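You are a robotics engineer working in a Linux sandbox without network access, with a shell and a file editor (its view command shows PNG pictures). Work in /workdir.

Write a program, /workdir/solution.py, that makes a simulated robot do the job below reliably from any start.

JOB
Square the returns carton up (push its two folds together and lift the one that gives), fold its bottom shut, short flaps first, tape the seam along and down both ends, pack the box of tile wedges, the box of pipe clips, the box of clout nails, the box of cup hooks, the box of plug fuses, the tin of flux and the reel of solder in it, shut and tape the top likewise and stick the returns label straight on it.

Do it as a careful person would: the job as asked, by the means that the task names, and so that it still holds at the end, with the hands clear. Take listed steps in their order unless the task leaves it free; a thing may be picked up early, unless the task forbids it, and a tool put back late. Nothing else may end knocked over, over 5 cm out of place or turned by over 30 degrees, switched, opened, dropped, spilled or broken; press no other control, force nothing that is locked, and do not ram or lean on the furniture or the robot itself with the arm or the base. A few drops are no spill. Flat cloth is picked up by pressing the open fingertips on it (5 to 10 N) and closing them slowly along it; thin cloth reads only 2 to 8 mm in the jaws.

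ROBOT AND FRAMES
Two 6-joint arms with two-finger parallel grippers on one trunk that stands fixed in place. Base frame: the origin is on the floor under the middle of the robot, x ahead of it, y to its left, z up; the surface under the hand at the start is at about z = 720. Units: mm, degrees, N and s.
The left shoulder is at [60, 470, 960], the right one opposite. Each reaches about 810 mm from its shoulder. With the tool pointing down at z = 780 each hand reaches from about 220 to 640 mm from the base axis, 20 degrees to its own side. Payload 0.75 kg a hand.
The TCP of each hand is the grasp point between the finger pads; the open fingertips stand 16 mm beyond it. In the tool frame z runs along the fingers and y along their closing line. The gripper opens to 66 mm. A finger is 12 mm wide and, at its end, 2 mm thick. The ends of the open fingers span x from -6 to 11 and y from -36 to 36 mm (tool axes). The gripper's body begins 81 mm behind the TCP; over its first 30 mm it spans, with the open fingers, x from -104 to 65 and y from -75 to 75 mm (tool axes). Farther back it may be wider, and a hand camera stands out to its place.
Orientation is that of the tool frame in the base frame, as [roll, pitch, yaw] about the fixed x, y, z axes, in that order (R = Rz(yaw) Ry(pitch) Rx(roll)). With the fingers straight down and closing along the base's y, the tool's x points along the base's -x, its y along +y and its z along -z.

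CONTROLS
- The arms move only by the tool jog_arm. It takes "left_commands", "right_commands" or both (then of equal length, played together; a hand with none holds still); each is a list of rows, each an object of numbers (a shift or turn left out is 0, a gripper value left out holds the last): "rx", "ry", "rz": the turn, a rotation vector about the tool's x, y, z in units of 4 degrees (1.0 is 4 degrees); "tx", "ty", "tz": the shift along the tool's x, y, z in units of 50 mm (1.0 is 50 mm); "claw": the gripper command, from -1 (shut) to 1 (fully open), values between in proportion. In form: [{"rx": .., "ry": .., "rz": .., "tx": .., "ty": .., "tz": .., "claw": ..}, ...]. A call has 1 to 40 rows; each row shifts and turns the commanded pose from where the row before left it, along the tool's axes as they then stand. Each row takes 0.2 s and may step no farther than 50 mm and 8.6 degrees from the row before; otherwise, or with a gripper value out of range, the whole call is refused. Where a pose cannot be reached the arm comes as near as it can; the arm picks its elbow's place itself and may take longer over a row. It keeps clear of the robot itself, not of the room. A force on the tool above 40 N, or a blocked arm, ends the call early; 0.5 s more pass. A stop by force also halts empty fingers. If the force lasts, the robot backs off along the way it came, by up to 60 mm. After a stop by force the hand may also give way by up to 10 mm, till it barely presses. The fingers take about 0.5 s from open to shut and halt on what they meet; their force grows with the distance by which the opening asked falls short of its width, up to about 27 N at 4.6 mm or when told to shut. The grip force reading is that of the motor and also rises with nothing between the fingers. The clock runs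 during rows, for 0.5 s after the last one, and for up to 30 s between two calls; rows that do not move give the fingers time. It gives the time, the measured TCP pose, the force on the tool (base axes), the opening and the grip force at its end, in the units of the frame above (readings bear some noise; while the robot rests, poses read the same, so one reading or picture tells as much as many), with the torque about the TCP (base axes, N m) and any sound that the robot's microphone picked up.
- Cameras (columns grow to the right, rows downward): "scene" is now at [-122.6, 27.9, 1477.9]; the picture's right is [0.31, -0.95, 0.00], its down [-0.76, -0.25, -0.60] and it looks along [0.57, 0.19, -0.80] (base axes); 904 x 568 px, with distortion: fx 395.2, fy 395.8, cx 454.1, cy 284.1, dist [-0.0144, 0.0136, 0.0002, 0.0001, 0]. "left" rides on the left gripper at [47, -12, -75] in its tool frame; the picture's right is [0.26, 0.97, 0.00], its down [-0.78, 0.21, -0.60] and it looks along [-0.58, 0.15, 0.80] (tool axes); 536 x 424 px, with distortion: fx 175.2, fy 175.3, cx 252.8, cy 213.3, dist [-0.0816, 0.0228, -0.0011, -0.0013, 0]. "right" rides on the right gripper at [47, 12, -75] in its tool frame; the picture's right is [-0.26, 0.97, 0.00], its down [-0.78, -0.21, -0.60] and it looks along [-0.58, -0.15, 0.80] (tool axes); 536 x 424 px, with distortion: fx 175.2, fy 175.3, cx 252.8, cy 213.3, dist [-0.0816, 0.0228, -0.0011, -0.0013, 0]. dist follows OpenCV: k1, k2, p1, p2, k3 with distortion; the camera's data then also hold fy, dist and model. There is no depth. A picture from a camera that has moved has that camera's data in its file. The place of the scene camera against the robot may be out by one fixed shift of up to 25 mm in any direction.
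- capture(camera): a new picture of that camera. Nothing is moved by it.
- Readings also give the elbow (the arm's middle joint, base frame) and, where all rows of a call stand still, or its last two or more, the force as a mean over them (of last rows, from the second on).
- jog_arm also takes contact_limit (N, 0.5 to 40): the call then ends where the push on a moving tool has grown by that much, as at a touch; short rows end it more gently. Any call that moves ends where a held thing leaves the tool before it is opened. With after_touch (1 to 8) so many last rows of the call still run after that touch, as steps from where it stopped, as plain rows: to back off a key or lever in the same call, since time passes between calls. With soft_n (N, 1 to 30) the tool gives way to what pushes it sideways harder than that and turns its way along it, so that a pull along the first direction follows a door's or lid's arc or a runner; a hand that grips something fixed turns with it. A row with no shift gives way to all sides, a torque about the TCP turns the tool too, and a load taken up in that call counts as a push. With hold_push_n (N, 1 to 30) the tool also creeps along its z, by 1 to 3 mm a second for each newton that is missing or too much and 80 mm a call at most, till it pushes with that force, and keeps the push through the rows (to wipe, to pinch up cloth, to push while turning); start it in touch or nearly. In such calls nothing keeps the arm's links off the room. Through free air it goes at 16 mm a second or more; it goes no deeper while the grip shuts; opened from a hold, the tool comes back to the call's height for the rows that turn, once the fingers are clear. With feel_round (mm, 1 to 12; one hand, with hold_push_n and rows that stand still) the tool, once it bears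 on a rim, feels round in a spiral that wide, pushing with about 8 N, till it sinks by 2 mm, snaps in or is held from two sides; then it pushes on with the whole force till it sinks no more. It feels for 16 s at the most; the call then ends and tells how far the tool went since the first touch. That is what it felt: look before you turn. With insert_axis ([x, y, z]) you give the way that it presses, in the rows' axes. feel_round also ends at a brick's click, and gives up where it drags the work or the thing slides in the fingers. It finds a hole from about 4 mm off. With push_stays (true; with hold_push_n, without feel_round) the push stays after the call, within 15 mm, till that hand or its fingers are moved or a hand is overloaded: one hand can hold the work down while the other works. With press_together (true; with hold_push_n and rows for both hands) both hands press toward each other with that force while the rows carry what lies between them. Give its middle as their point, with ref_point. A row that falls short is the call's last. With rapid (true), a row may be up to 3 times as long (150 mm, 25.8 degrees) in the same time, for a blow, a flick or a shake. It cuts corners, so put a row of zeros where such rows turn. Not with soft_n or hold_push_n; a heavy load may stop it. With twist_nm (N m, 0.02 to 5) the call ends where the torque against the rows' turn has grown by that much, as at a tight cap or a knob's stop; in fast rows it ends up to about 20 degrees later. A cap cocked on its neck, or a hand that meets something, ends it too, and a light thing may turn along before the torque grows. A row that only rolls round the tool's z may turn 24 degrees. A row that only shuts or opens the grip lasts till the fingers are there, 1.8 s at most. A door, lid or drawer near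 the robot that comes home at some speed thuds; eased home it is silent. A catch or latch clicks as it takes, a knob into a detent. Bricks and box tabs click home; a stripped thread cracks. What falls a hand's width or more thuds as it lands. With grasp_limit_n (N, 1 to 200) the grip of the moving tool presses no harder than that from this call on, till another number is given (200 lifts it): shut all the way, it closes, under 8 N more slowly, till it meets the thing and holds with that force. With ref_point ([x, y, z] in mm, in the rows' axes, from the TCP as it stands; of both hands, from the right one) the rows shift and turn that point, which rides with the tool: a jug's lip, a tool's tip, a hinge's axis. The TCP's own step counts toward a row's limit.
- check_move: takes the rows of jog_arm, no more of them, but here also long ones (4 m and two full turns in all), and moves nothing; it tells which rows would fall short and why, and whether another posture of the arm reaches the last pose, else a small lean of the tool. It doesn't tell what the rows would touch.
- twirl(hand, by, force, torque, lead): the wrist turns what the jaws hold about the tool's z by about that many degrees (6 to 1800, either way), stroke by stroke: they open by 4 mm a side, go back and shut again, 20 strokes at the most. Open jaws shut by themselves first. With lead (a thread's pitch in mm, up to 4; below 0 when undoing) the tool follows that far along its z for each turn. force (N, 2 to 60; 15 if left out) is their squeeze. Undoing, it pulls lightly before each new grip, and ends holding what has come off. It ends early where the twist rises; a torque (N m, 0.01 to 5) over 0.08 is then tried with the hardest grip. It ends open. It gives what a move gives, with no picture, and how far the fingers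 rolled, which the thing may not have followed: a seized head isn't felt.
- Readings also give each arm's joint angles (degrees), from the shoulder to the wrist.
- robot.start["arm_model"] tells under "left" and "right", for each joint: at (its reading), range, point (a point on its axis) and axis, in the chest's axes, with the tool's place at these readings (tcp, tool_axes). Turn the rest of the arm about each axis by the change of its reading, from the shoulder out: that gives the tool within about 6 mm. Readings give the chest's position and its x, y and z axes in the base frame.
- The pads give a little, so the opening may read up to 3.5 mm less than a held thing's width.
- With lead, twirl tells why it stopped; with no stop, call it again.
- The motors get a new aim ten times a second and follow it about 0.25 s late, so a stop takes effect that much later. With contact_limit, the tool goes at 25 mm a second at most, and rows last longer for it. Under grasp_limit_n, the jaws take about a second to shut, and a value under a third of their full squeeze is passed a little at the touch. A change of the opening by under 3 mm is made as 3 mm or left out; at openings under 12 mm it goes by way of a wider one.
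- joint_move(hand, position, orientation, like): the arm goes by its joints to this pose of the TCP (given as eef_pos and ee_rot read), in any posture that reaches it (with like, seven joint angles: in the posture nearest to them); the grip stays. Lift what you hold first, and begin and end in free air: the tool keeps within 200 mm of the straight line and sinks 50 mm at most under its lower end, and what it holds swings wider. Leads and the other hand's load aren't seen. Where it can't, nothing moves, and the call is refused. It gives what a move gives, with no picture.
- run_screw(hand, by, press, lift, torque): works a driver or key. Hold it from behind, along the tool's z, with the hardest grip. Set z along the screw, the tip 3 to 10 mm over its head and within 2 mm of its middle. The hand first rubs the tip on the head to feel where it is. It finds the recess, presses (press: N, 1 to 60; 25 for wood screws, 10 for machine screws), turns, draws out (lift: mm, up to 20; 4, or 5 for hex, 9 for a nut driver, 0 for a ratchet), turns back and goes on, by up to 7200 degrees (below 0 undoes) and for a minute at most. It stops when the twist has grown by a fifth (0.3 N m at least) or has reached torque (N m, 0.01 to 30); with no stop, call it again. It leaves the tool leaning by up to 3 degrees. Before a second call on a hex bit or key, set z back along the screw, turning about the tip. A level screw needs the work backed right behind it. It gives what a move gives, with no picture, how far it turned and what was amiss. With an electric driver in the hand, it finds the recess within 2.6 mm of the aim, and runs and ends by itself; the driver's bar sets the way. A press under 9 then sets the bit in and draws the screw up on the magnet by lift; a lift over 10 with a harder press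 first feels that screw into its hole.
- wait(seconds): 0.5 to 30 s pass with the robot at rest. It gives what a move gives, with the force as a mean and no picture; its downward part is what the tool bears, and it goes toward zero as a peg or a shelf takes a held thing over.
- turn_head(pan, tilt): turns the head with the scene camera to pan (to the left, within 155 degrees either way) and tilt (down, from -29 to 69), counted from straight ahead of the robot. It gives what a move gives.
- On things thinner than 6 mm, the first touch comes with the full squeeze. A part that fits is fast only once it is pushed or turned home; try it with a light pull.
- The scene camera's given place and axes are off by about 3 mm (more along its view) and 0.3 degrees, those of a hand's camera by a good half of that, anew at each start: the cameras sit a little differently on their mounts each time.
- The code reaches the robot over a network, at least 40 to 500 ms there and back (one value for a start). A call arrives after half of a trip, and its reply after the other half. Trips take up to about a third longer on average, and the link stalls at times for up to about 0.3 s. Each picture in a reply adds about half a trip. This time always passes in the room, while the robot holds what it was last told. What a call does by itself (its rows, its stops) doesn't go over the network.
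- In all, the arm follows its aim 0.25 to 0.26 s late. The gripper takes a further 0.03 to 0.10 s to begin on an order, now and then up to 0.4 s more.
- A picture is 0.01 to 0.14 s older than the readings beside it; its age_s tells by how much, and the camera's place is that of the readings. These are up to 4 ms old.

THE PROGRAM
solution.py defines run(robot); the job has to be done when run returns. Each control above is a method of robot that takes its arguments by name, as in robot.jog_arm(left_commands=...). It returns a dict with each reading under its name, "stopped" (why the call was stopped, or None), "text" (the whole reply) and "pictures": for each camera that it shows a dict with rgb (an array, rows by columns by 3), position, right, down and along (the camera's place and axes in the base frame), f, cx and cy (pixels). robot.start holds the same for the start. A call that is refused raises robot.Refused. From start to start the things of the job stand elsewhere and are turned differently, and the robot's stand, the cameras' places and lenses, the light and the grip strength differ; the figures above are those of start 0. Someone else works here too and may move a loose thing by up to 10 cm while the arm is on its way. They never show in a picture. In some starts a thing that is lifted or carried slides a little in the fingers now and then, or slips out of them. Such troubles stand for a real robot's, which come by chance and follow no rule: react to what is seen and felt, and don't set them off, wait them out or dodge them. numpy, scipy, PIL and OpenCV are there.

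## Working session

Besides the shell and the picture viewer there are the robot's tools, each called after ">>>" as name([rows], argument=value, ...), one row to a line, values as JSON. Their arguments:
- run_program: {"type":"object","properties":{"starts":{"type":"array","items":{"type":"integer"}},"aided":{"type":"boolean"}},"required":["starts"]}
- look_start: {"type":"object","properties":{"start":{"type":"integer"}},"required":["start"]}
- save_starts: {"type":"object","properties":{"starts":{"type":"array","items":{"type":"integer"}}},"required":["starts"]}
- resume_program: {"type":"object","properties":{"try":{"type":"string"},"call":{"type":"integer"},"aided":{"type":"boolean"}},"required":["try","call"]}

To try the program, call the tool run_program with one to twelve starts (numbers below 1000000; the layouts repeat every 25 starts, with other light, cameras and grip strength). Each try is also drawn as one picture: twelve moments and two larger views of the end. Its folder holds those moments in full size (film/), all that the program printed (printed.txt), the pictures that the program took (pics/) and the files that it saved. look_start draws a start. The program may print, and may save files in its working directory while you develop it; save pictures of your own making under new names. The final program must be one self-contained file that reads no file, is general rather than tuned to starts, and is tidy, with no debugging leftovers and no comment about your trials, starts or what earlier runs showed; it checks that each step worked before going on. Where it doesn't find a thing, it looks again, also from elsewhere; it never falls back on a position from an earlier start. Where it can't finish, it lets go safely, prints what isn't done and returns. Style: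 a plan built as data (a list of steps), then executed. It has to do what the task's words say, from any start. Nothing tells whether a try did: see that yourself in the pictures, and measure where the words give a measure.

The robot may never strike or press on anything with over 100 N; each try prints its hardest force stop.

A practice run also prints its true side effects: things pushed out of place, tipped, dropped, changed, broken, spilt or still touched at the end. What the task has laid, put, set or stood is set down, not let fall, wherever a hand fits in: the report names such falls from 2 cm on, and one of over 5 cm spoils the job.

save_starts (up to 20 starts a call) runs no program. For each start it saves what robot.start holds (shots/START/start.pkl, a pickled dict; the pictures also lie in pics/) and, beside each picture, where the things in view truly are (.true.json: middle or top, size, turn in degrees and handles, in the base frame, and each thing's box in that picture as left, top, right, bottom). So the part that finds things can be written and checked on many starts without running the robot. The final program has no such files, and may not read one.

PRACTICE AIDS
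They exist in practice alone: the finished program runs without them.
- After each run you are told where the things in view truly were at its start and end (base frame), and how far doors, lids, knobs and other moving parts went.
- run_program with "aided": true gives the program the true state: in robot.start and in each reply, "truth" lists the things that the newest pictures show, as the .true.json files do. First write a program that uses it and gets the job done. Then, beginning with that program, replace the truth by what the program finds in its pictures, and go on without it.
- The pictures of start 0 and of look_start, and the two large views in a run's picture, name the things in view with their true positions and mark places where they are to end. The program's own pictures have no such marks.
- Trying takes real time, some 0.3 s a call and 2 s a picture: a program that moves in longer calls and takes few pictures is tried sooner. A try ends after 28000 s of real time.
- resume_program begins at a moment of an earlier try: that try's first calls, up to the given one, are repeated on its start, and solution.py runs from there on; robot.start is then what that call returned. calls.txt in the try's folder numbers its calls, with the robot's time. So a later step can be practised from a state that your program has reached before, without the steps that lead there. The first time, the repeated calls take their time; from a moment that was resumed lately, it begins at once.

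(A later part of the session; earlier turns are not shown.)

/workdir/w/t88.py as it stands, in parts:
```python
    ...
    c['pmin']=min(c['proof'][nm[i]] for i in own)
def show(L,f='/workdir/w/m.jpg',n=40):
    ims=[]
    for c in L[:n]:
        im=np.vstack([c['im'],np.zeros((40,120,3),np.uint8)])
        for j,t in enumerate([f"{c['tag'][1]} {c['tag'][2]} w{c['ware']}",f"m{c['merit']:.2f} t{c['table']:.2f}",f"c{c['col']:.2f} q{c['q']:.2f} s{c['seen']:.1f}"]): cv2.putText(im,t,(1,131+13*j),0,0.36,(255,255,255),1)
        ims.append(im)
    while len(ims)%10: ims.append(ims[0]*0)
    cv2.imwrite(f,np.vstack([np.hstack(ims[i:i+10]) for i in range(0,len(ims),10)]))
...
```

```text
truly, at the start (base frame, mm): returns carton middle [318.0, -11.0, 722.0], turned -79.0 degrees; box of tile wedges middle [567.0, 162.0, 738.0], turned 11.0 degrees; returns carton inside top [274.0, -20.0, 808.0], turned -79.0 degrees; box of pipe clips middle [280.0, 210.0, 737.0], turned 10.0 degrees; box of clout nails middle [457.0, 198.0, 736.0], turned 13.0 degrees; box of cup hooks middle [284.0, 342.0, 734.0], turned -62.0 degrees; box of plug fuses middle [534.0, -17.0, 731.0], turned -28.0 degrees; tin of flux middle [488.0, 361.0, 737.0], turned 29.0 degrees; reel of solder middle [594.0, 268.0, 734.0], turned -48.0 degrees; returns label middle [708.0, -230.0, 795.0], turned -99.0 degrees; returns carton front bottom flap middle [226.0, -29.0, 722.0], turned to 0.0 degrees (shut 90.0, open 0.0); returns carton left bottom flap middle [223.0, 6.0, 729.0], turned to 0.0 degrees (shut 90.0, open 0.0); returns carton left wall middle [311.0, 23.0, 729.0], turned to 2.0 degrees (shut 90.0, open 0.0); returns carton back bottom flap middle [259.0, -196.0, 732.0], turned to 0.0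 degrees (shut 90.0, open 0.0); returns carton left top flap middle [399.0, 41.0, 729.0], turned to 0.0 degrees (shut 90.0, open 0.0); returns carton back wall middle [351.0, -178.0, 732.0], turned to 178.0 degrees (shut 90.0, open 0.0)
truly, at the end (base frame, mm): returns carton middle [451.0, 74.0, 772.0], turned -19.0 degrees; reel of solder middle [440.0, 26.0, 771.0], turned -53.0 degrees; returns label middle [417.0, -52.0, 825.0], turned -109.0 degrees; red tape gun middle [451.0, -397.0, 749.0], turned 20.0 degrees
truly, parts that move: returns carton front bottom flap turns from 90 (shut) to 0 (open) degrees: 0 at the start, -1.5 to 90.3 on the way, 90 at the end; returns carton left bottom flap turns from 90 (shut) to 0 (open) degrees: 0 at the start, 0 to 148 on the way, 89.7 at the end; returns carton left wall turns from 90 (shut) to 0 (open) degrees: 2 at the start, 2 to 135 on the way, 87.7 at the end; returns carton back bottom flap turns from 90 (shut) to 0 (open) degrees: 0 at the start, -2.6 to 90.3 on the way, 90 at the end; returns carton left top flap turns from 90 (shut) to 0 (open) degrees: 0 at the start, 0 to 145.4 on the way, 90 at the end; returns carton back wall turns from 90 (shut) to 0 (open) degrees: 178 at the start, 45 to 178 on the way, 92.3 at the end; returns carton front top flap turns from 90 (shut) to 0 (open) degrees: 0 at the start, -0.3 to 90.3 on the way, 90.2 at the end; returns carton back top flap turns from 90 (shut) to 0 (open) degrees: 0 at the start, -1.7 to 90.3 on the way, 90.1 at the end
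tape the bottom: stopped in row 9 (right hand): the held thing left the tool; the commanded pose is now the measured one
The job is done.

start 251: the program ran to its end; ended at 1513 s after 458 calls; force stops 0; side effects: none; picture: runs/114_start251/film.png
truly, at the start (base frame, mm): returns carton middle [350.0, -133.0, 722.0], turned -90.0 degrees; box of tile wedges middle [618.0, 193.0, 738.0], turned 79.0 degrees; returns carton inside top [305.0, -133.0, 808.0], turned -90.0 degrees; box of pipe clips middle [267.0, 170.0, 737.0], turned 97.0 degrees; box of clout nails middle [582.0, -34.0, 736.0], turned 42.0 degrees; box of cup hooks middle [373.0, 196.0, 734.0], turned 40.0 degrees; box of plug fuses middle [477.0, 251.0, 731.0], turned -128.0 degrees; tin of flux middle [318.0, 57.0, 737.0], turned 131.0 degrees; reel of solder middle [389.0, 280.0, 734.0], turned -3.0 degrees; returns label middle [676.0, -368.0, 795.0], turned -117.0 degrees; returns carton left wall middle [349.0, -98.0, 729.0], turned to 2.0 degrees (shut 90.0, open 0.0); returns carton left top flap middle [439.0, -97.0, 729.0], turned to 0.0 degrees (shut 90.0, open 0.0); returns carton front top flap middle [444.0, -132.0, 722.0], turned to 0.0 degrees (shut 90.0, open 0.0); returns carton back wall middle [351.0, -303.0, 732.0], turned to 178.0 degrees (shut 90.0, open 0.0); returns carton left bottom flap middle [260.0, -98.0, 729.0], turned to 0.0 degrees (shut 90.0, open 0.0); returns carton front bottom flap middle [256.0, -133.0, 722.0], turned to 0.0 degrees (shut 90.0, open 0.0)
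truly, at the end (base frame, mm): returns carton middle [452.0, 20.0, 772.0], turned -28.0 degrees; reel of solder middle [430.0, -27.0, 771.0], turned 1.0 degrees; returns label middle [399.0, -101.0, 825.0], turned -119.0 degrees; red tape gun middle [410.0, -491.0, 749.0], turned 25.0 degrees; returns carton back wall middle [375.0, -135.0, 772.0], turned to 91.8 degrees (shut 90.0, open 0.0); returns carton back top flap middle [395.0, -97.0, 823.0], turned to 90.1 degrees (shut 90.0, open 0.0)
truly, parts that move: returns carton left wall turns from 90 (shut) to 0 (open) degrees: 2 at the start, 2 to 135 on the way, 88.2 at the end; returns carton left top flap turns from 90 (shut) to 0 (open) degrees: 0 at the start, 0 to 144.7 on the way, 90 at the end; returns carton front top flap turns from 90 (shut) to 0 (open) degrees: 0 at the start, -0.1 to 90.3 on the way, 90.2 at the end; returns carton back wall turns from 90 (shut) to 0 (open) degrees: 178 at the start, 45 to 178 on the way, 91.8 at the end; returns carton left bottom flap turns from 90 (shut) to 0 (open) degrees: 0 at the start, 0 to 136.2 on the way, 89.8 at the end; returns carton front bottom flap turns from 90 (shut) to 0 (open) degrees: 0 at the start, -0.8 to 90.3 on the way, 90 at the end; returns carton back bottom flap turns from 90 (shut) to 0 (open) degrees: 0 at the start, -2.6 to 90.3 on the way, 90 at the end; returns carton back top flap turns from 90 (shut) to 0 (open) degrees: 0 at the start, -1.2 to 90.3 on the way, 90.1 at the end
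pack the box of clout nails: stopped in row 5 (right hand): the held thing left the tool; the commanded pose is now the measured one
The job is done.

start 252: the program ran to its end; ended at 1279 s after 425 calls; force stops 0; side effects: none; picture: runs/114_start252/film.png
truly, at the start (base frame, mm): returns carton middle [398.0, 5.0, 722.0], turned -114.0 degrees; box of tile wedges middle [542.0, 326.0, 738.0], turned 3.0 degrees; returns carton inside top [357.0, 23.0, 808.0], turned -114.0 degrees; box of pipe clips middle [308.0, 270.0, 737.0], turned 152.0 degrees; box of clout nails middle [574.0, 236.0, 736.0], turned -168.0 degrees; box of cup hooks middle [286.0, 371.0, 734.0], turned -157.0 degrees; box of plug fuses middle [406.0, 217.0, 731.0], turned -111.0 degrees; tin of flux middle [550.0, 415.0, 737.0], turned -80.0 degrees; reel of solder middle [417.0, 332.0, 734.0], turned 102.0 degrees; returns label middle [713.0, -268.0, 795.0], turned -61.0 degrees; returns carton front bottom flap middle [312.0, 43.0, 722.0], turned to 0.0 degrees (shut 90.0, open 0.0); returns carton left bottom flap middle [329.0, 73.0, 729.0], turned to 0.0 degrees (shut 90.0, open 0.0); returns carton back bottom flap middle [244.0, -113.0, 732.0], turned to 0.0 degrees (shut 90.0, open 0.0); returns carton left wall middle [412.0, 38.0, 729.0], turned to 2.0 degrees (shut 90.0, open 0.0); returns carton back wall middle [330.0, -150.0, 732.0], turned to 178.0 degrees (shut 90.0, open 0.0); returns carton left top flap middle [494.0, 2.0, 729.0], turned to 0.0 degrees (shut 90.0, open 0.0)
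truly, at the end (base frame, mm): returns carton middle [452.0, 25.0, 772.0], turned -28.0 degrees; reel of solder middle [435.0, -24.0, 767.0], turned 94.0 degrees; returns label middle [398.0, -92.0, 825.0], turned -117.0 degrees; red tape gun middle [411.0, -428.0, 749.0], turned 6.0 degrees
truly, parts that move: returns carton front bottom flap turns from 90 (shut) to 0 (open) degrees: 0 at the start, -1.5 to 90.3 on the way, 90 at the end; returns carton left bottom flap turns from 90 (shut) to 0 (open) degrees: 0 at the start, 0 to 150.1 on the way, 89.7 at the end; returns carton back bottom flap turns from 90 (shut) to 0 (open) degrees: 0 at the start, -7.3 to 90.3 on the way, 90 at the end; returns carton left wall turns from 90 (shut) to 0 (open) degrees: 2 at the start, 2 to 135 on the way, 87.7 at the end; returns carton back wall turns from 90 (shut) to 0 (open) degrees: 178 at the start, 45 to 178 on the way, 92.3 at the end; returns carton left top flap turns from 90 (shut) to 0 (open) degrees: 0 at the start, 0 to 143.7 on the way, 90 at the end; returns carton back top flap turns from 90 (shut) to 0 (open) degrees: 0 at the start, -0.6 to 90.3 on the way, 90.1 at the end; returns carton front top flap turns from 90 (shut) to 0 (open) degrees: 0 at the start, 0 to 90.3 on the way, 90.2 at the end
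The job is done.

start 253: the program ran to its end; ended at 832 s after 333 calls; force stops 0; side effects: none; picture: runs/114_start253/film.png
truly, at the start (base frame, mm): returns carton middle [363.0, -121.0, 722.0], turned -68.0 degrees; box of tile wedges middle [449.0, 102.0, 738.0], turned -177.0 degrees; returns carton inside top [321.0, -137.0, 808.0], turned -68.0 degrees; box of pipe clips middle [293.0, 108.0, 737.0], turned -24.0 degrees; box of clout nails middle [421.0, 309.0, 736.0], turned 18.0 degrees; box of cup hooks middle [321.0, 268.0, 734.0], turned -118.0 degrees; box of plug fuses middle [561.0, 236.0, 731.0], turned -153.0 degrees; tin of flux middle [541.0, -3.0, 737.0], turned -17.0 degrees; reel of solder middle [554.0, 100.0, 734.0], turned -3.0 degrees; returns label middle [716.0, -377.0, 795.0], turned -93.0 degrees; returns carton left wall middle [350.0, -88.0, 729.0], turned to 2.0 degrees (shut 90.0, open 0.0); returns carton left bottom flap middle [266.0, -122.0, 729.0], turned to 0.0 degrees (shut 90.0, open 0.0); returns carton front bottom flap middle [276.0, -156.0, 722.0], turned to 0.0 degrees (shut 90.0, open 0.0); returns carton left top flap middle [433.0, -54.0, 729.0], turned to 0.0 degrees (shut 90.0, open 0.0); returns carton front top flap middle [450.0, -85.0, 722.0], turned to 0.0 degrees (shut 90.0, open 0.0); returns carton back wall middle [426.0, -278.0, 732.0], turned to 178.0 degrees (shut 90.0, open 0.0)
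truly, at the end (base frame, mm): returns carton middle [363.0, -121.0, 722.0], turned -68.0 degrees; box of tile wedges middle [378.0, 192.0, 738.0], turned 138.0 degrees; returns carton inside top [321.0, -137.0, 808.0], turned -68.0 degrees; box of pipe clips middle [287.0, 152.0, 757.0], turned 143.0 degrees; box of clout nails middle [421.0, 309.0, 736.0], turned 18.0 degrees; box of cup hooks middle [321.0, 268.0, 734.0], turned -118.0 degrees; box of plug fuses middle [561.0, 236.0, 731.0], turned -153.0 degrees; tin of flux middle [541.0, -3.0, 737.0], turned -17.0 degrees; reel of solder middle [554.0, 100.0, 734.0], turned -3.0 degrees; returns label middle [716.0, -377.0, 795.0], turned -93.0 degrees; red tape gun middle [464.0, -481.0, 749.0], turned 18.0 degrees; returns carton back bottom flap middle [339.0, -313.0, 732.0], turned to 0.0 degrees (shut 90.0, open 0.0); returns carton back wall middle [426.0, -278.0, 732.0], turned to 178.0 degrees (shut 90.0, open 0.0); returns carton back top flap middle [513.0, -243.0, 732.0], turned to 0.0 degrees (shut 90.0, open 0.0)
truly, parts that move: returns carton left wall turns from 90 (shut) to 0 (open) degrees: 2 at the start, 2 to 2 on the way, 2 at the end; returns carton left bottom flap turns from 90 (shut) to 0 (open) degrees: 0 at the start, 0 to 0 on the way, 0 at the end; returns carton front bottom flap turns from 90 (shut) to 0 (open) degrees: 0 at the start, 0 to 0 on the way, 0 at the end; returns carton left top flap turns from 90 (shut) to 0 (open) degrees: 0 at the start, 0 to 0 on the way, 0 at the end; returns carton front top flap turns from 90 (shut) to 0 (open) degrees: 0 at the start, 0 to 0 on the way, 0 at the end; returns carton back wall turns from 90 (shut) to 0 (open) degrees: 178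 at the start, 178 to 178 on the way, 178 at the end; returns carton back bottom flap turns from 90 (shut) to 0 (open) degrees: 0 at the start, 0 to 0 on the way, 0 at the end; returns carton back top flap turns from 90 (shut) to 0 (open) degrees: 0 at the start, 0 to 0 on the way, 0 at the end
clear the working room: the grip has missed the box of pipe clips
clear the working room: the box of pipe clips is nowhere to be seen
clear the working room: the box of pipe clips is nowhere to be seen
clear the working room: the box of pipe clips is nowhere to be seen
clear the working room: the box of pipe clips is nowhere to be seen
clear the working room: the box of pipe clips is nowhere to be seen
clear the working room: the box of pipe clips is nowhere to be seen
clear the working room: the box of pipe clips is nowhere to be seen
clear the working room: the box of pipe clips is nowhere to be seen
clear the working room: the box of pipe clips is nowhere to be seen
Not done: clear the working room; lay the flat carton where it can open; square the carton up; stand it bottom up; fold the bottom shut; tape the bottom; turn the carton over; pack the box of tile wedges; pack the box of pipe clips; pack the box of clout nails; pack the box of cup hooks; pack the box of plug fuses; pack the tin of flux; pack the reel of solder; slide the carton clear of the robot; fold the top shut; tape the top; stick the label on; press the label down; leave the tape gun in its place

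start 255: the program ran to its end; ended at 1351 s after 433 calls; force stops 0; side effects: none; picture: runs/114_start255/film.png
truly, at the start (base frame, mm): returns carton middle [400.0, -37.0, 722.0], turned -97.0 degrees; box of tile wedges middle [615.0, 43.0, 738.0], turned -129.0 degrees; returns carton inside top [356.0, -32.0, 808.0], turned -97.0 degrees; box of pipe clips middle [320.0, 167.0, 737.0], turned -139.0 degrees; box of clout nails middle [586.0, 309.0, 736.0], turned 122.0 degrees; box of cup hooks middle [317.0, 308.0, 734.0], turned -72.0 degrees; box of plug fuses middle [472.0, 145.0, 731.0], turned 38.0 degrees; tin of flux middle [469.0, 293.0, 737.0], turned 11.0 degrees; reel of solder middle [569.0, 188.0, 734.0], turned 49.0 degrees; returns label middle [695.0, -368.0, 795.0], turned -98.0 degrees; returns carton back bottom flap middle [286.0, -194.0, 732.0], turned to 0.0 degrees (shut 90.0, open 0.0); returns carton back wall middle [379.0, -206.0, 732.0], turned to 178.0 degrees (shut 90.0, open 0.0); returns carton front bottom flap middle [307.0, -26.0, 722.0], turned to 0.0 degrees (shut 90.0, open 0.0); returns carton left bottom flap middle [315.0, 9.0, 729.0], turned to 0.0 degrees (shut 90.0, open 0.0); returns carton left wall middle [404.0, -3.0, 729.0], turned to 2.0 degrees (shut 90.0, open 0.0); returns carton back top flap middle [472.0, -218.0, 732.0], turned to 0.0 degrees (shut 90.0, open 0.0)
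truly, at the end (base frame, mm): returns carton middle [452.0, 18.0, 772.0], turned -28.0 degrees; reel of solder middle [435.0, -32.0, 767.0], turned 47.0 degrees; returns label middle [393.0, -102.0, 825.0], turned -118.0 degrees; red tape gun middle [465.0, -489.0, 749.0], turned 10.0 degrees; returns carton back wall middle [377.0, -139.0, 772.0], turned to 92.2 degrees (shut 90.0, open 0.0); returns carton back top flap middle [397.0, -101.0, 823.0], turned to 90.1 degrees (shut 90.0, open 0.0)
truly, parts that move: returns carton back bottom flap turns from 90 (shut) to 0 (open) degrees: 0 at the start, -2.7 to 90.3 on the way, 90 at the end; returns carton back wall turns from 90 (shut) to 0 (open) degrees: 178 at the start, 45 to 178 on the way, 92.2 at the end; returns carton front bottom flap turns from 90 (shut) to 0 (open) degrees: 0 at the start, -1.5 to 90.3 on the way, 90 at the end; returns carton left bottom flap turns from 90 (shut) to 0 (open) degrees: 0 at the start, 0 to 146.5 on the way, 89.7 at the end; returns carton left wall turns from 90 (shut) to 0 (open) degrees: 2 at the start, 2 to 135 on the way, 87.8 at the end; returns carton back top flap turns from 90 (shut) to 0 (open) degrees: 0 at the start, -1.5 to 90.3 on the way, 90.1 at the end; returns carton left top flap turns from 90 (shut) to 0 (open) degrees: 0 at the start, 0 to 142.3 on the way, 90 at the end; returns carton front top flap turns from 90 (shut) to 0 (open) degrees: 0 at the start, -0.1 to 90.3 on the way, 90.2 at the end
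The job is done.

start 256: the program ran to its end; ended at 1384 s after 424 calls; force stops 0; side effects: none; picture: runs/114_start256/film.png
truly, at the start (base frame, mm): returns carton middle [345.0, -14.0, 722.0], turned -77.0 degrees; box of tile wedges middle [584.0, 88.0, 738.0], turned -154.0 degrees; returns carton inside top [302.0, -23.0, 808.0], turned -77.0 degrees; box of pipe clips middle [259.0, 320.0, 737.0], turned 113.0 degrees; box of clout nails middle [599.0, 366.0, 736.0], turned -23.0 degrees; box of cup hooks middle [328.0, 235.0, 734.0], turned 177.0 degrees; box of plug fuses middle [609.0, 182.0, 731.0], turned -41.0 degrees; tin of flux middle [491.0, 168.0, 737.0], turned -167.0 degrees; reel of solder middle [365.0, 347.0, 734.0], turned -87.0 degrees; returns label middle [640.0, -264.0, 795.0], turned -83.0 degrees; returns carton left top flap middle [425.0, 40.0, 729.0], turned to 0.0 degrees (shut 90.0, open 0.0); returns carton left bottom flap middle [250.0, 1.0, 729.0], turned to 0.0 degrees (shut 90.0, open 0.0); returns carton front bottom flap middle [254.0, -34.0, 722.0], turned to 0.0 degrees (shut 90.0, open 0.0); returns carton left wall middle [337.0, 21.0, 729.0], turned to 2.0 degrees (shut 90.0, open 0.0); returns carton front top flap middle [437.0, 7.0, 722.0], turned to 0.0 degrees (shut 90.0, open 0.0); returns carton back bottom flap middle [291.0, -200.0, 732.0], turned to 0.0 degrees (shut 90.0, open 0.0)
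truly, at the end (base frame, mm): returns carton middle [444.0, 15.0, 772.0], turned -28.0 degrees; reel of solder middle [424.0, -34.0, 767.0], turned -91.0 degrees; returns label middle [386.0, -101.0, 825.0], turned -118.0 degrees; red tape gun middle [421.0, -424.0, 749.0], turned 13.0 degrees; returns carton back wall middle [368.0, -141.0, 772.0], turned to 92.2 degrees (shut 90.0, open 0.0); returns carton back top flap middle [388.0, -103.0, 823.0], turned to 90.0 degrees (shut 90.0, open 0.0)
truly, parts that move: returns carton left top flap turns from 90 (shut) to 0 (open) degrees: 0 at the start, 0 to 144.6 on the way, 90 at the end; returns carton left bottom flap turns from 90 (shut) to 0 (open) degrees: 0 at the start, 0 to 150.5 on the way, 89.7 at the end; returns carton front bottom flap turns from 90 (shut) to 0 (open) degrees: 0 at the start, -1.5 to 90.3 on the way, 90 at the end; returns carton left wall turns from 90 (shut) to 0 (open) degrees: 2 at the start, 2 to 135 on the way, 87.8 at the end; returns carton front top flap turns from 90 (shut) to 0 (open) degrees: 0 at the start, -0.2 to 90.3 on the way, 90.2 at the end; returns carton back bottom flap turns from 90 (shut) to 0 (open) degrees: 0 at the start, -4.9 to 90.3 on the way, 90 at the end; returns carton back wall turns from 90 (shut) to 0 (open) degrees: 178 at the start, 45 to 178 on the way, 92.2 at the end; returns carton back top flap turns from 90 (shut) to 0 (open) degrees: 0 at the start, -0.9 to 90.3 on the way, 90 at the end
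The job is done.

start 257: the program ran to its end; ended at 1387 s after 427 calls; force stops 0; side effects: none; picture: runs/114_start257/film.png
truly, at the start (base frame, mm): returns carton middle [390.0, -75.0, 722.0], turned -90.0 degrees; box of tile wedges middle [391.0, 173.0, 738.0], turned -16.0 degrees; returns carton inside top [345.0, -75.0, 808.0], turned -90.0 degrees; box of pipe clips middle [247.0, 144.0, 737.0], turned -10.0 degrees; box of clout nails middle [556.0, 247.0, 736.0], turned 45.0 degrees; box of cup hooks middle [244.0, 295.0, 734.0], turned -54.0 degrees; box of plug fuses middle [572.0, -89.0, 731.0], turned -177.0 degrees; tin of flux middle [621.0, 72.0, 737.0], turned -66.0 degrees; reel of solder middle [452.0, 312.0, 734.0], turned -78.0 degrees; returns label middle [615.0, -395.0, 795.0], turned -90.0 degrees; returns carton back wall middle [390.0, -245.0, 732.0], turned to 178.0 degrees (shut 90.0, open 0.0); returns carton back bottom flap middle [296.0, -245.0, 732.0], turned to 0.0 degrees (shut 90.0, open 0.0); returns carton back top flap middle [484.0, -245.0, 732.0], turned to 0.0 degrees (shut 90.0, open 0.0); returns carton left wall middle [390.0, -40.0, 729.0], turned to 2.0 degrees (shut 90.0, open 0.0); returns carton front bottom flap middle [296.0, -75.0, 722.0], turned to 0.0 degrees (shut 90.0, open 0.0); returns carton front top flap middle [484.0, -75.0, 722.0], turned to 0.0 degrees (shut 90.0, open 0.0)
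truly, at the end (base frame, mm): returns carton middle [460.0, 15.0, 772.0], turned -27.0 degrees; reel of solder middle [441.0, -35.0, 767.0], turned -87.0 degrees; returns label middle [402.0, -105.0, 825.0], turned -117.0 degrees; red tape gun middle [429.0, -523.0, 749.0], turned 3.0 degrees; returns carton back wall middle [380.0, -140.0, 772.0], turned to 90.1 degrees (shut 90.0, open 0.0); returns carton back top flap middle [400.0, -101.0, 823.0], turned to 90.1 degrees (shut 90.0, open 0.0)
truly, parts that move: returns carton back wall turns from 90 (shut) to 0 (open) degrees: 178 at the start, 45 to 178 on the way, 90.1 at the end; returns carton back bottom flap turns from 90 (shut) to 0 (open) degrees: 0 at the start, -2.8 to 90.3 on the way, 90 at the end; returns carton back top flap turns from 90 (shut) to 0 (open) degrees: 0 at the start, 0 to 90.3 on the way, 90.1 at the end; returns carton left wall turns from 90 (shut) to 0 (open) degrees: 2 at the start, 2 to 135 on the way, 89.9 at the end; returns carton front bottom flap turns from 90 (shut) to 0 (open) degrees: 0 at the start, -1.5 to 90.3 on the way, 90 at the end; returns carton front top flap turns from 90 (shut) to 0 (open) degrees: 0 at the start, -0.1 to 90.3 on the way, 90.2 at the end; returns carton left bottom flap turns from 90 (shut) to 0 (open) degrees: 0 at the start, 0 to 145.9 on the way, 89.8 at the end; returns carton left top flap turns from 90 (shut) to 0 (open) degrees: 0 at the start, 0 to 137.2 on the way, 90 at the end
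The job is done.

start 258: the program ran to its end; ended at 1283 s after 426 calls; force stops 0; side effects: none; picture: runs/114_start258/film.png
truly, at the start (base frame, mm): box of tile wedges middle [443.0, 284.0, 738.0], turned -164.0 degrees; returns carton inside top [328.0, -97.0, 808.0], turned -91.0 degrees; box of pipe clips middle [435.0, 168.0, 737.0], turned -147.0 degrees; box of clout nails middle [336.0, 195.0, 736.0], turned -84.0 degrees; box of cup hooks middle [266.0, 287.0, 734.0], turned 89.0 degrees; box of plug fuses middle [567.0, -187.0, 731.0], turned 175.0 degrees; tin of flux middle [539.0, 73.0, 737.0], turned 153.0 degrees; reel of solder middle [558.0, -84.0, 734.0], turned -64.0 degrees; returns label middle [670.0, -415.0, 795.0], turned -82.0 degrees; returns carton back top flap middle [463.0, -269.0, 732.0], turned to 0.0 degrees (shut 90.0, open 0.0); returns carton back wall middle [370.0, -267.0, 732.0], turned to 178.0 degrees (shut 90.0, open 0.0); returns carton back bottom flap middle [276.0, -266.0, 732.0], turned to 0.0 degrees (shut 90.0, open 0.0); returns carton front top flap middle [466.0, -99.0, 722.0], turned to 0.0 degrees (shut 90.0, open 0.0); returns carton left top flap middle [463.0, -64.0, 729.0], turned to 0.0 degrees (shut 90.0, open 0.0); returns carton left wall middle [373.0, -62.0, 729.0], turned to 2.0 degrees (shut 90.0, open 0.0); returns carton left bottom flap middle [283.0, -61.0, 729.0], turned to 0.0 degrees (shut 90.0, open 0.0)
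truly, at the end (base frame, mm): returns carton middle [449.0, 19.0, 772.0], turned -27.0 degrees; tin of flux middle [390.0, -101.0, 774.0], turned 170.0 degrees; returns label middle [395.0, -100.0, 825.0], turned -116.0 degrees; red tape gun middle [397.0, -513.0, 749.0], turned -9.0 degrees; returns carton back wall middle [371.0, -137.0, 772.0], turned to 90.4 degrees (shut 90.0, open 0.0); returns carton back top flap middle [391.0, -98.0, 823.0], turned to 90.0 degrees (shut 90.0, open 0.0)
truly, parts that move: returns carton back top flap turns from 90 (shut) to 0 (open) degrees: 0 at the start, -1.7 to 90.3 on the way, 90 at the end; returns carton back wall turns from 90 (shut) to 0 (open) degrees: 178 at the start, 45 to 178 on the way, 90.4 at the end; returns carton back bottom flap turns from 90 (shut) to 0 (open) degrees: 0 at the start, -2.7 to 90.3 on the way, 90 at the end; returns carton front top flap turns from 90 (shut) to 0 (open) degrees: 0 at the start, -0.2 to 90.3 on the way, 89.8 at the end; returns carton left top flap turns from 90 (shut) to 0 (open) degrees: 0 at the start, 0 to 135.6 on the way, 89.7 at the end; returns carton left wall turns from 90 (shut) to 0 (open) degrees: 2 at the start, 2 to 135 on the way, 89.6 at the end; returns carton left bottom flap turns from 90 (shut) to 0 (open) degrees: 0 at the start, 0 to 147.7 on the way, 89.8 at the end; returns carton front bottom flap turns from 90 (shut) to 0 (open) degrees: 0 at the start, -1.5 to 90.3 on the way, 90.1 at the end
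The job is done.

start 259: the program ran to its end; ended at 1250 s after 397 calls; force stops 0; side effects: none; picture: runs/114_start259/film.png
truly, at the start (base frame, mm): returns carton middle [361.0, -6.0, 722.0], turned -98.0 degrees; box of tile wedges middle [408.0, 237.0, 738.0], turned -137.0 degrees; returns carton inside top [317.0, 0.0, 808.0], turned -98.0 degrees; box of pipe clips middle [299.0, 252.0, 737.0], turned -57.0 degrees; box of clout nails middle [656.0, 333.0, 736.0], turned -6.0 degrees; box of cup hooks middle [319.0, 357.0, 734.0], turned -81.0 degrees; box of plug fuses middle [549.0, 282.0, 731.0], turned 19.0 degrees; tin of flux middle [631.0, 163.0, 737.0], turned -97.0 degrees; reel of solder middle [519.0, 387.0, 734.0], turned 105.0 degrees; returns label middle [714.0, -248.0, 795.0], turned -80.0 degrees; returns carton front bottom flap middle [268.0, 7.0, 722.0], turned to 0.0 degrees (shut 90.0, open 0.0); returns carton left bottom flap middle [277.0, 41.0, 729.0], turned to 0.0 degrees (shut 90.0, open 0.0); returns carton left wall middle [366.0, 29.0, 729.0], turned to 2.0 degrees (shut 90.0, open 0.0); returns carton back bottom flap middle [245.0, -161.0, 732.0], turned to 0.0 degrees (shut 90.0, open 0.0); returns carton back wall middle [338.0, -174.0, 732.0], turned to 178.0 degrees (shut 90.0, open 0.0); returns carton front top flap middle [454.0, -19.0, 722.0], turned to 0.0 degrees (shut 90.0, open 0.0)
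truly, at the end (base frame, mm): returns carton middle [450.0, 17.0, 772.0], turned -29.0 degrees; reel of solder middle [433.0, -22.0, 767.0], turned 89.0 degrees; returns label middle [387.0, -96.0, 825.0], turned -118.0 degrees; red tape gun middle [464.0, -423.0, 749.0], turned 1.0 degrees; returns carton back wall middle [371.0, -138.0, 772.0], turned to 91.6 degrees (shut 90.0, open 0.0); returns carton back top flap middle [391.0, -100.0, 823.0], turned to 90.1 degrees (shut 90.0, open 0.0)
truly, parts that move: returns carton front bottom flap turns from 90 (shut) to 0 (open) degrees: 0 at the start, -1.5 to 90.3 on the way, 90 at the end; returns carton left bottom flap turns from 90 (shut) to 0 (open) degrees: 0 at the start, 0 to 148.7 on the way, 89.7 at the end; returns carton left wall turns from 90 (shut) to 0 (open) degrees: 2 at the start, 2 to 135 on the way, 88.4 at the end; returns carton back bottom flap turns from 90 (shut) to 0 (open) degrees: 0 at the start, -6.4 to 90.3 on the way, 90 at the end; returns carton back wall turns from 90 (shut) to 0 (open) degrees: 178 at the start, 45 to 178 on the way, 91.6 at the end; returns carton front top flap turns from 90 (shut) to 0 (open) degrees: 0 at the start, 0 to 90.3 on the way, 90.2 at the end; returns carton back top flap turns from 90 (shut) to 0 (open) degrees: 0 at the start, -1.7 to 90.3 on the way, 90.1 at the end; returns carton left top flap turns from 90 (shut) to 0 (open) degrees: 0 at the start, 0 to 141.1 on the way, 90 at the end
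The job is done.
```

```bash
cd /workdir; ls runs/114_start253 runs/114_start253/pics | head -120 | tr '\n' ' '; echo; sed -n 55,100p runs/114_start253/calls.txt | cut -c1-200
```

```text
runs/114_start253: calls.txt film film.png pics printed.txt solution.py  runs/114_start253/pics: 000_left.json 000_left.png 000_right.json 000_right.png 000_scene.json 000_scene.png 007_scene.json 007_scene.png 009_left.json 009_left.png 012_left.json 012_left.png 014_left.json 014_left.png 017_left.json 017_left.png 020_left.json 020_left.png 023_left.json 023_left.png 026_left.json 026_left.png 028_left.json 028_left.png 031_left.json 031_left.png 034_left.json 034_left.png 036_left.json 036_left.png 039_left.json 039_left.png 043_right.json 043_right.png 045_right.json 045_right.png 048_right.json 048_right.png 051_right.json 051_right.png 054_right.json 054_right.png 057_right.json 057_right.png 060_right.json 060_right.png 062_right.json 062_right.png 065_right.json 065_right.png 067_right.json 067_right.png 070_right.json 070_right.png 072_right.json 072_right.png 075_scene.json 075_scene.png 076_scene.json 076_scene.png 077_scene.json 077_scene.png 079_left.json 079_left.png 091_scene.json 091_scene.png 094_left.json 094_left.png 099_scene.json 099_scene.png 102_left.json 102_left.png 106_left.json 106_left.png 109_left.json 109_left.png 113_left.json 113_left.png 116_left.json 116_left.png 119_left.json 119_left.png 123_right.json 123_right.png 126_right.json 126_right.png 128_scene.json 128_scene.png 130_left.json 130_left.png 133_left.json 133_left.png 137_left.json 137_left.png 140_left.json 140_left.png 143_left.json 143_left.png 147_left.json 147_left.png 150_left.json 150_left.png 153_right.json 153_right.png 157_right.json 157_right.png 159_scene.json 159_scene.png 161_left.json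 161_left.png 164_left.json 
55 136.5 s capture
56 140.8 s jog_arm
57 161.9 s capture
58 189.1 s capture
59 189.9 s capture
60 195.6 s jog_arm
61 195.9 s capture
62 198.8 s jog_arm
63 200.9 s jog_arm
64 202.6 s jog_arm
65 204.2 s jog_arm
66 207.3 s jog_arm
67 210.1 s jog_arm
68 211.2 s jog_arm
69 213.6 s jog_arm
70 216.6 s jog_arm
71 216.8 s capture
72 222.4 s jog_arm
73 223.9 s jog_arm
74 224.2 s capture
75 227.1 s jog_arm
76 229.9 s jog_arm
77 233.3 s jog_arm
78 233.6 s capture
79 238.1 s jog_arm
80 239.0 s jog_arm
81 239.3 s capture
82 243.3 s jog_arm
83 246.2 s jog_arm
84 246.5 s capture
85 249.4 s jog_arm
86 253.7 s jog_arm
87 254.0 s capture
88 257.5 s jog_arm
89 261.4 s jog_arm
90 261.6 s capture
91 265.4 s jog_arm
92 267.9 s jog_arm
93 268.2 s capture
94 270.7 s jog_arm
95 274.1 s jog_arm
96 274.4 s capture
97 277.9 s jog_arm
98 281.0 s jog_arm
99 281.3 s capture
100 284.5 s jog_arm
```

View /workdir/runs/114_start253/film.png

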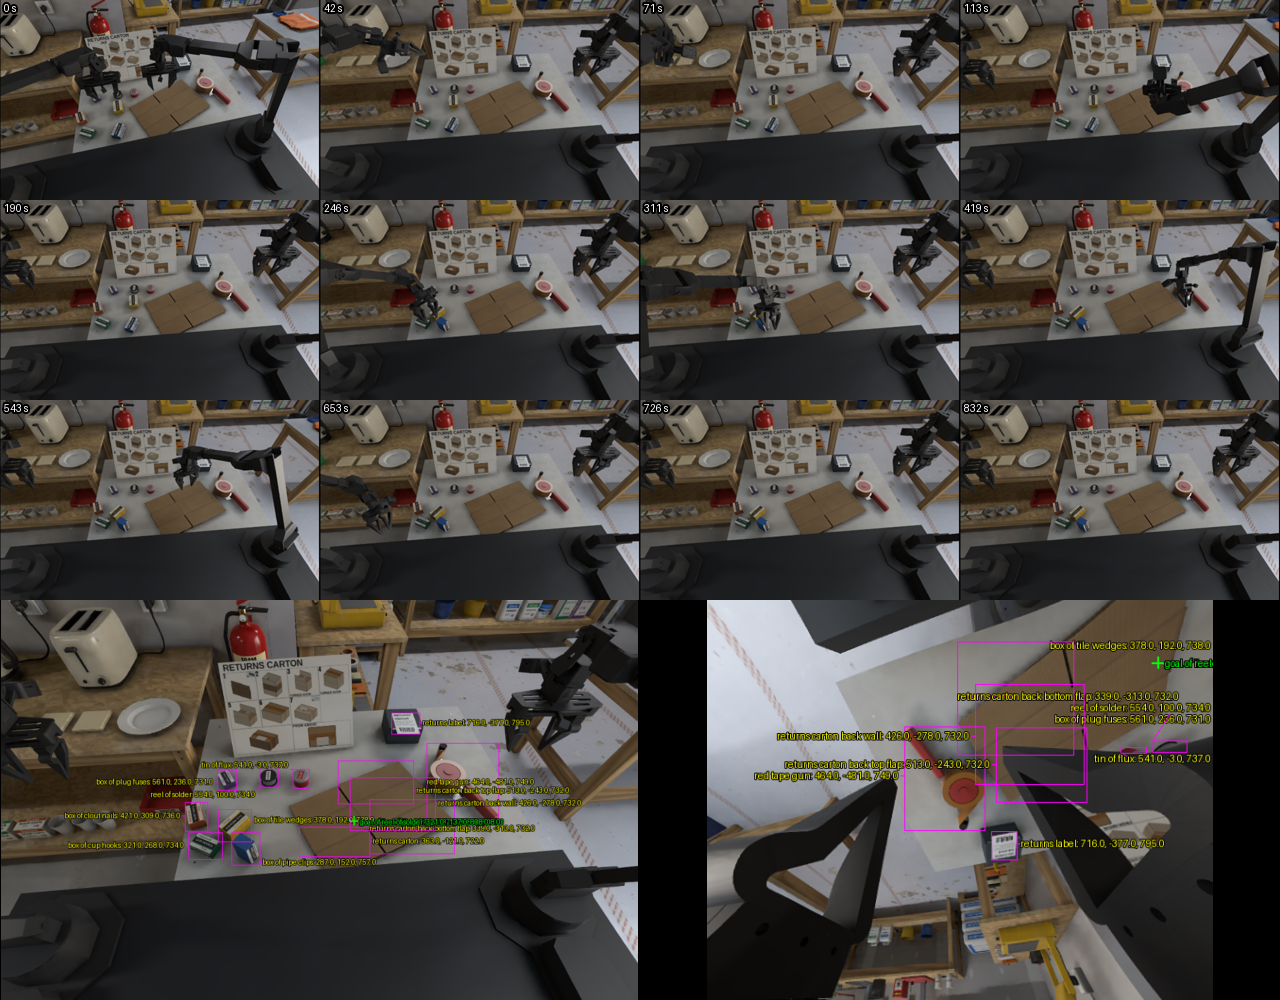

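```bash
cd /workdir; cat > w/pm.py <<'EOF'
# pm.py RUNDIR cols name[:x0,y0,x1,y1[,scale]]... -> w/m.jpg
import sys,cv2,numpy as np,glob
R=glob.glob('/workdir/runs/'+sys.argv[1])[-1]; cols=int(sys.argv[2]); ims=[]; crop=None
for a in sys.argv[3:]:
    n,_,c=a.partition(':')
    im=cv2.imread(sorted(glob.glob(f'{R}/pics/{n}*.png'))[0])
    if c: crop=[float(v) for v in c.split(',')]
    if crop:
        x0,y0,x1,y1=map(int,crop[:4]); s=crop[4] if len(crop)>4 else 1
        im=cv2.resize(im[y0:y1,x0:x1],None,fx=s,fy=s,interpolation=cv2.INTER_CUBIC)
    im=(255*(im/255.)**0.75).astype(np.uint8); cv2.putText(im,n,(3,14),0,0.5,(0,255,255),1); ims.append(im)
H=max(i.shape[0] for i in ims); W=max(i.shape[1] for i in ims); ims=[cv2.copyMakeBorder(i,0,H-i.shape[0],0,W-i.shape[1],0) for i in ims]
while len(ims)%cols: ims.append(ims[0]*0)
im=np.vstack([np.hstack(ims[i:i+cols]) for i in range(0,len(ims),cols)]); cv2.imwrite('/workdir/w/m.jpg',im); print(im.shape)
EOF
python3 w/pm.py 114_start253 3 077_s:220,240,420,400,2.1 091_s 099_s 079_l:0,0,536,424,0.8 094_l 102_l; cat runs/114_start253/pics/094_left.json | head -30
```

```text
(678, 1287, 3)
{"position": [245.4, 117.8, 915.8], "right": [0.1915, 0.981, 0.0304], "down": [0.7831, -0.1713, 0.5978], "along": [0.5916, -0.0907, -0.8011], "f": 175.2, "cx": 252.8, "cy": 213.3, "fy": 175.3, "dist": [-0.0816, 0.0228, -0.0011, -0.0013, 0], "model": "radial", "age_s": 0.129}
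```

View /workdir/w/m.jpg

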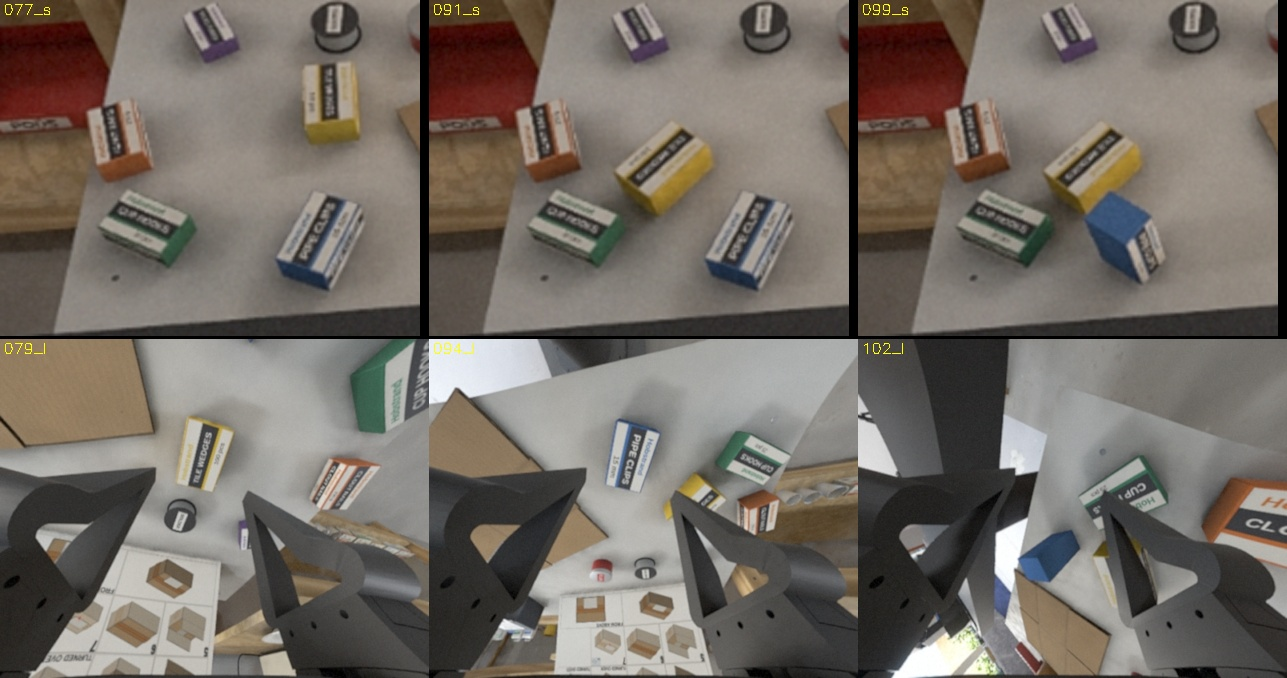

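```bash
cd /workdir; grep -h "not where it was\|grip has missed\|left the tool\|has not got\|too heavy" runs/09[0-9]_*/printed.txt runs/1[01][0-9]_*/printed.txt | sed -E 's/^[^:]*: //; s/stopped in row [0-9]+ //; s/(box|tin|reel) of [a-z]+( [a-z]+s)?/W/; s/;.*//' | sort | uniq -c | sort -rn; ls -d runs/09[0-9]_* runs/1[01][0-9]_* | wc -l; for r in runs/09[0-9]_* runs/1[01][0-9]_*; do [ -f $r/log.txt ] && grep -B4 -A14 "grip has missed the [brt][oei][xen]" $r/log.txt | grep "hand sees\|pick_up\|grip [LR]\|find" | sed -E 's/  +/ /g' | cut -c1-100 | sed "s/^/$(basename $r) /"; done | tail -60
```

```text
     32 the grip has missed the W
     15 (right hand): the held thing left the tool
      7 (left hand): the held thing left the tool
      3 the W is not where it was
      3 the W has not got to its place
      2 the tape gun is not where it was
      2 the W not where it was
149
111_start191 99 grip L 505,170,750 e -1,1,-2 r1 F 0,1,4 w48
112_start199  hand sees box of clout nails q0.71 427,158,49 -> 428,159,48 err -3,3,0
112_start199 66 pick_up L 428,159,748 e 0,0,0 r0 F 1,-1,1 w61
112_start199 67 grip L 427,159,747 e -2,0,-1 r0 F -2,2,1 w0
112_start199 72 grip L 371,198,849 e 0,0,0 r0 F -3,3,1 w66
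112_start199  find box of clout nails 1 460,237,50 q0.73 m1.49 p0.68 err -3,4,-1
112_start199 76 grip L 462,236,840 e 2,-1,2 r0 F -2,1,0 w61
112_start199  hand sees box of clout nails q0.67 460,237,50 -> 460,237,51 err -3,4,0
112_start199 78 pick_up L 460,237,749 e 0,0,1 r0 F 1,-1,2 w61
112_start219  hand sees box of plug fuses q0.73 346,160,13 -> 345,159,13 err 3,-1,0
112_start219 108 pick_up L 346,162,745 e -2,1,0 r1 F -1,1,2 w56
112_start219 109 grip L 345,161,744 e -2,1,-1 r1 F -2,0,2 w0
112_start219 114 grip L 388,248,811 e 0,-1,0 r1 F 1,0,-1 w66
112_start219  find box of plug fuses 1 285,173,20 q0.70 m1.42 p0.64 err 4,0,1
112_start219 118 grip L 290,173,838 e 2,-1,3 r0 F -1,0,1 w56
112_start219  hand sees box of plug fuses q0.71 285,173,20 -> 283,173,19 err 2,0,0
112_start219 120 pick_up L 286,174,746 e 0,1,1 r1 F 0,0,2 w56
112_start220  hand sees box of tile wedges q0.65 437,238,92 -> 437,236,92 err 3,0,0
112_start220 215 pick_up L 447,239,772 e 10,-4,21 r3 F -12,8,31 w64
112_start220  find box of tile wedges 1 499,214,91 q0.67 m1.40 p0.67 err 2,1,1
112_start220  hand sees box of tile wedges q0.57 499,214,91 -> 500,214,89 err 3,1,-1
112_start220 224 pick_up L 500,209,750 e 0,0,-1 r0 F -1,2,1 w66
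112_start220 225 grip L 500,208,750 e 1,-1,-1 r0 F -2,1,4 w48
112_start220 226 pick_up L 499,210,794 e -1,1,-2 r1 F 1,-1,-3 w48
112_start221  hand sees box of tile wedges q0.65 495,315,21 -> 494,314,22 err 4,-5,0
112_start221 213 pick_up L 485,313,751 e -4,1,0 r0 F -1,1,3 w66
112_start221 214 grip L 484,313,748 e -5,1,-3 r1 F -1,2,1 w0
112_start221 219 grip L 404,268,805 e -2,3,-1 r1 F 1,-1,0 w66
112_start221  find box of tile wedges 1 537,265,31 q0.56 m1.33 p0.82 err 5,-4,0
112_start221  find tin of flux 1 601,293,16 q0.69 m1.34 p0.65 err 4,-5,0
113_start211  hand sees box of clout nails q0.67 629,209,16 -> 630,209,16 err 0,-1,0
113_start211 227 pick_up L 627,210,754 e 0,0,4 r0 F -1,1,8 w61
113_start211 228 grip L 625,212,749 e -1,1,-1 r0 F -1,1,1 w0
113_start211 233 grip L 486,203,808 e 0,-1,1 r0 F -3,2,1 w66
113_start211  find box of clout nails 1 599,144,18 q0.60 m1.33 p0.75 err -1,-1,0
113_start211 237 grip L 595,142,840 e -1,-4,1 r0 F -8,5,0 w61
113_start211  hand sees box of clout nails q0.61 599,144,18 -> 600,144,18 err 0,-1,0
113_start211 239 pick_up L 594,148,748 e -3,3,-2 r1 F -5,4,1 w61
113_start219  hand sees box of tile wedges q0.53 495,270,170 -> 495,271,170 err 5,-1,0
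113_start219 241 pick_up L 496,268,774 e 7,-4,23 r3 F -13,4,33 w66
113_start219  find box of tile wedges 1 498,321,169 q0.60 m1.37 p0.76 err 5,-2,0
113_start219  hand sees box of tile wedges q0.62 498,321,169 -> 498,322,169 err 5,-1,0
113_start219 250 pick_up L 494,321,753 e 1,-2,2 r0 F 1,0,2 w66
113_start219 251 grip L 494,322,751 e 1,-1,0 r0 F -1,0,4 w48
113_start219 252 pick_up L 490,323,793 e -3,0,-3 r1 F 1,1,-4 w48
113_start243  hand sees box of pipe clips q0.61 313,331,132 -> 312,331,131 err -4,3,0
113_start243 215 pick_up L 316,326,750 e 0,-1,1 r0 F 0,-1,3 w64
113_start243 216 grip L 317,327,749 e 0,0,0 r0 F -1,0,1 w0
113_start243 221 grip L 271,427,846 e -1,0,-1 r0 F 1,-1,1 w66
113_start243  find box of pipe clips 1 357,378,141 q0.66 m1.35 p0.66 err -2,2,1
113_start243 225 grip L 363,375,839 e 2,1,0 r0 F -3,1,1 w66
113_start243  hand sees box of pipe clips q0.61 357,378,141 -> 354,379,140 err -5,3,0
113_start245  hand sees box of plug fuses q0.75 556,351,67 -> 556,351,67 err 4,1,0
113_start245 255 pick_up L 550,346,742 e -4,0,-2 r0 F -2,0,2 w56
113_start245 256 grip L 550,346,740 e -4,0,-4 r0 F -5,1,2 w0
113_start245 261 grip L 521,261,806 e -3,-1,-1 r0 F 1,0,0 w66
113_start245  find box of plug fuses 1 634,332,72 q0.76 m1.54 p0.80 err 6,2,0
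113_start245 265 grip L 627,327,836 e -1,-1,-1 r0 F -5,3,1 w56
113_start245  hand sees box of plug fuses q0.73 634,332,72 -> 632,331,72 err 4,1,0
113_start245 267 pick_up L 623,328,746 e -4,1,-1 r1 F -7,2,6 w56
```

```bash
cd /workdir; ls runs/114_start269/pics | grep png | tail -12 | tr '\n' ' '; tail -32 runs/114_start269/calls.txt | tr '\n' ';'; ls runs/114_start266/pics | grep png | tail -22 | tr '\n' ' '; ls runs/114_start269/film
```

```text
384_scene.png 392_scene.png 393_scene.png 394_scene.png 415_scene.png 416_scene.png 417_scene.png 418_scene.png 419_scene.png 420_scene.png 421_scene.png 422_scene.png 354 1029.0 s jog_arm;355 1035.3 s jog_arm;356 1035.4 s capture;357 1035.7 s capture;358 1036.0 s capture;359 1044.2 s jog_arm;360 1045.5 s jog_arm;361 1050.0 s jog_arm;362 1051.3 s jog_arm;363 1058.5 s jog_arm;364 1060.8 s jog_arm;365 1062.6 s jog_arm;366 1089.2 s wait;367 1094.3 s jog_arm;368 1095.6 s jog_arm;369 1100.3 s jog_arm;370 1108.0 s jog_arm;371 1116.7 s jog_arm;372 1117.5 s jog_arm;373 1122.0 s jog_arm;374 1122.8 s joint_move;375 1131.1 s jog_arm;376 1135.2 s jog_arm;377 1136.1 s joint_move;378 1136.2 s capture;379 1137.1 s capture;380 1137.9 s capture;381 1138.6 s capture;382 1139.3 s capture;383 1140.1 s capture;384 1140.7 s capture;385 1141.4 s capture;060_right.png 062_right.png 065_right.png 067_right.png 070_right.png 072_right.png 075_scene.png 076_scene.png 077_scene.png 079_left.png 091_scene.png 097_scene.png 100_left.png 102_scene.png 103_scene.png 104_scene.png 105_scene.png 106_scene.png 107_scene.png 108_scene.png 109_scene.png 110_scene.png 00_0s.png
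01_108s.png
02_273s.png
03_458s.png
04_584s.png
05_771s.png
06_892s.png
07_955s.png
08_1035s.png
09_1136s.png
10_1139s.png
11_1141s.png
```

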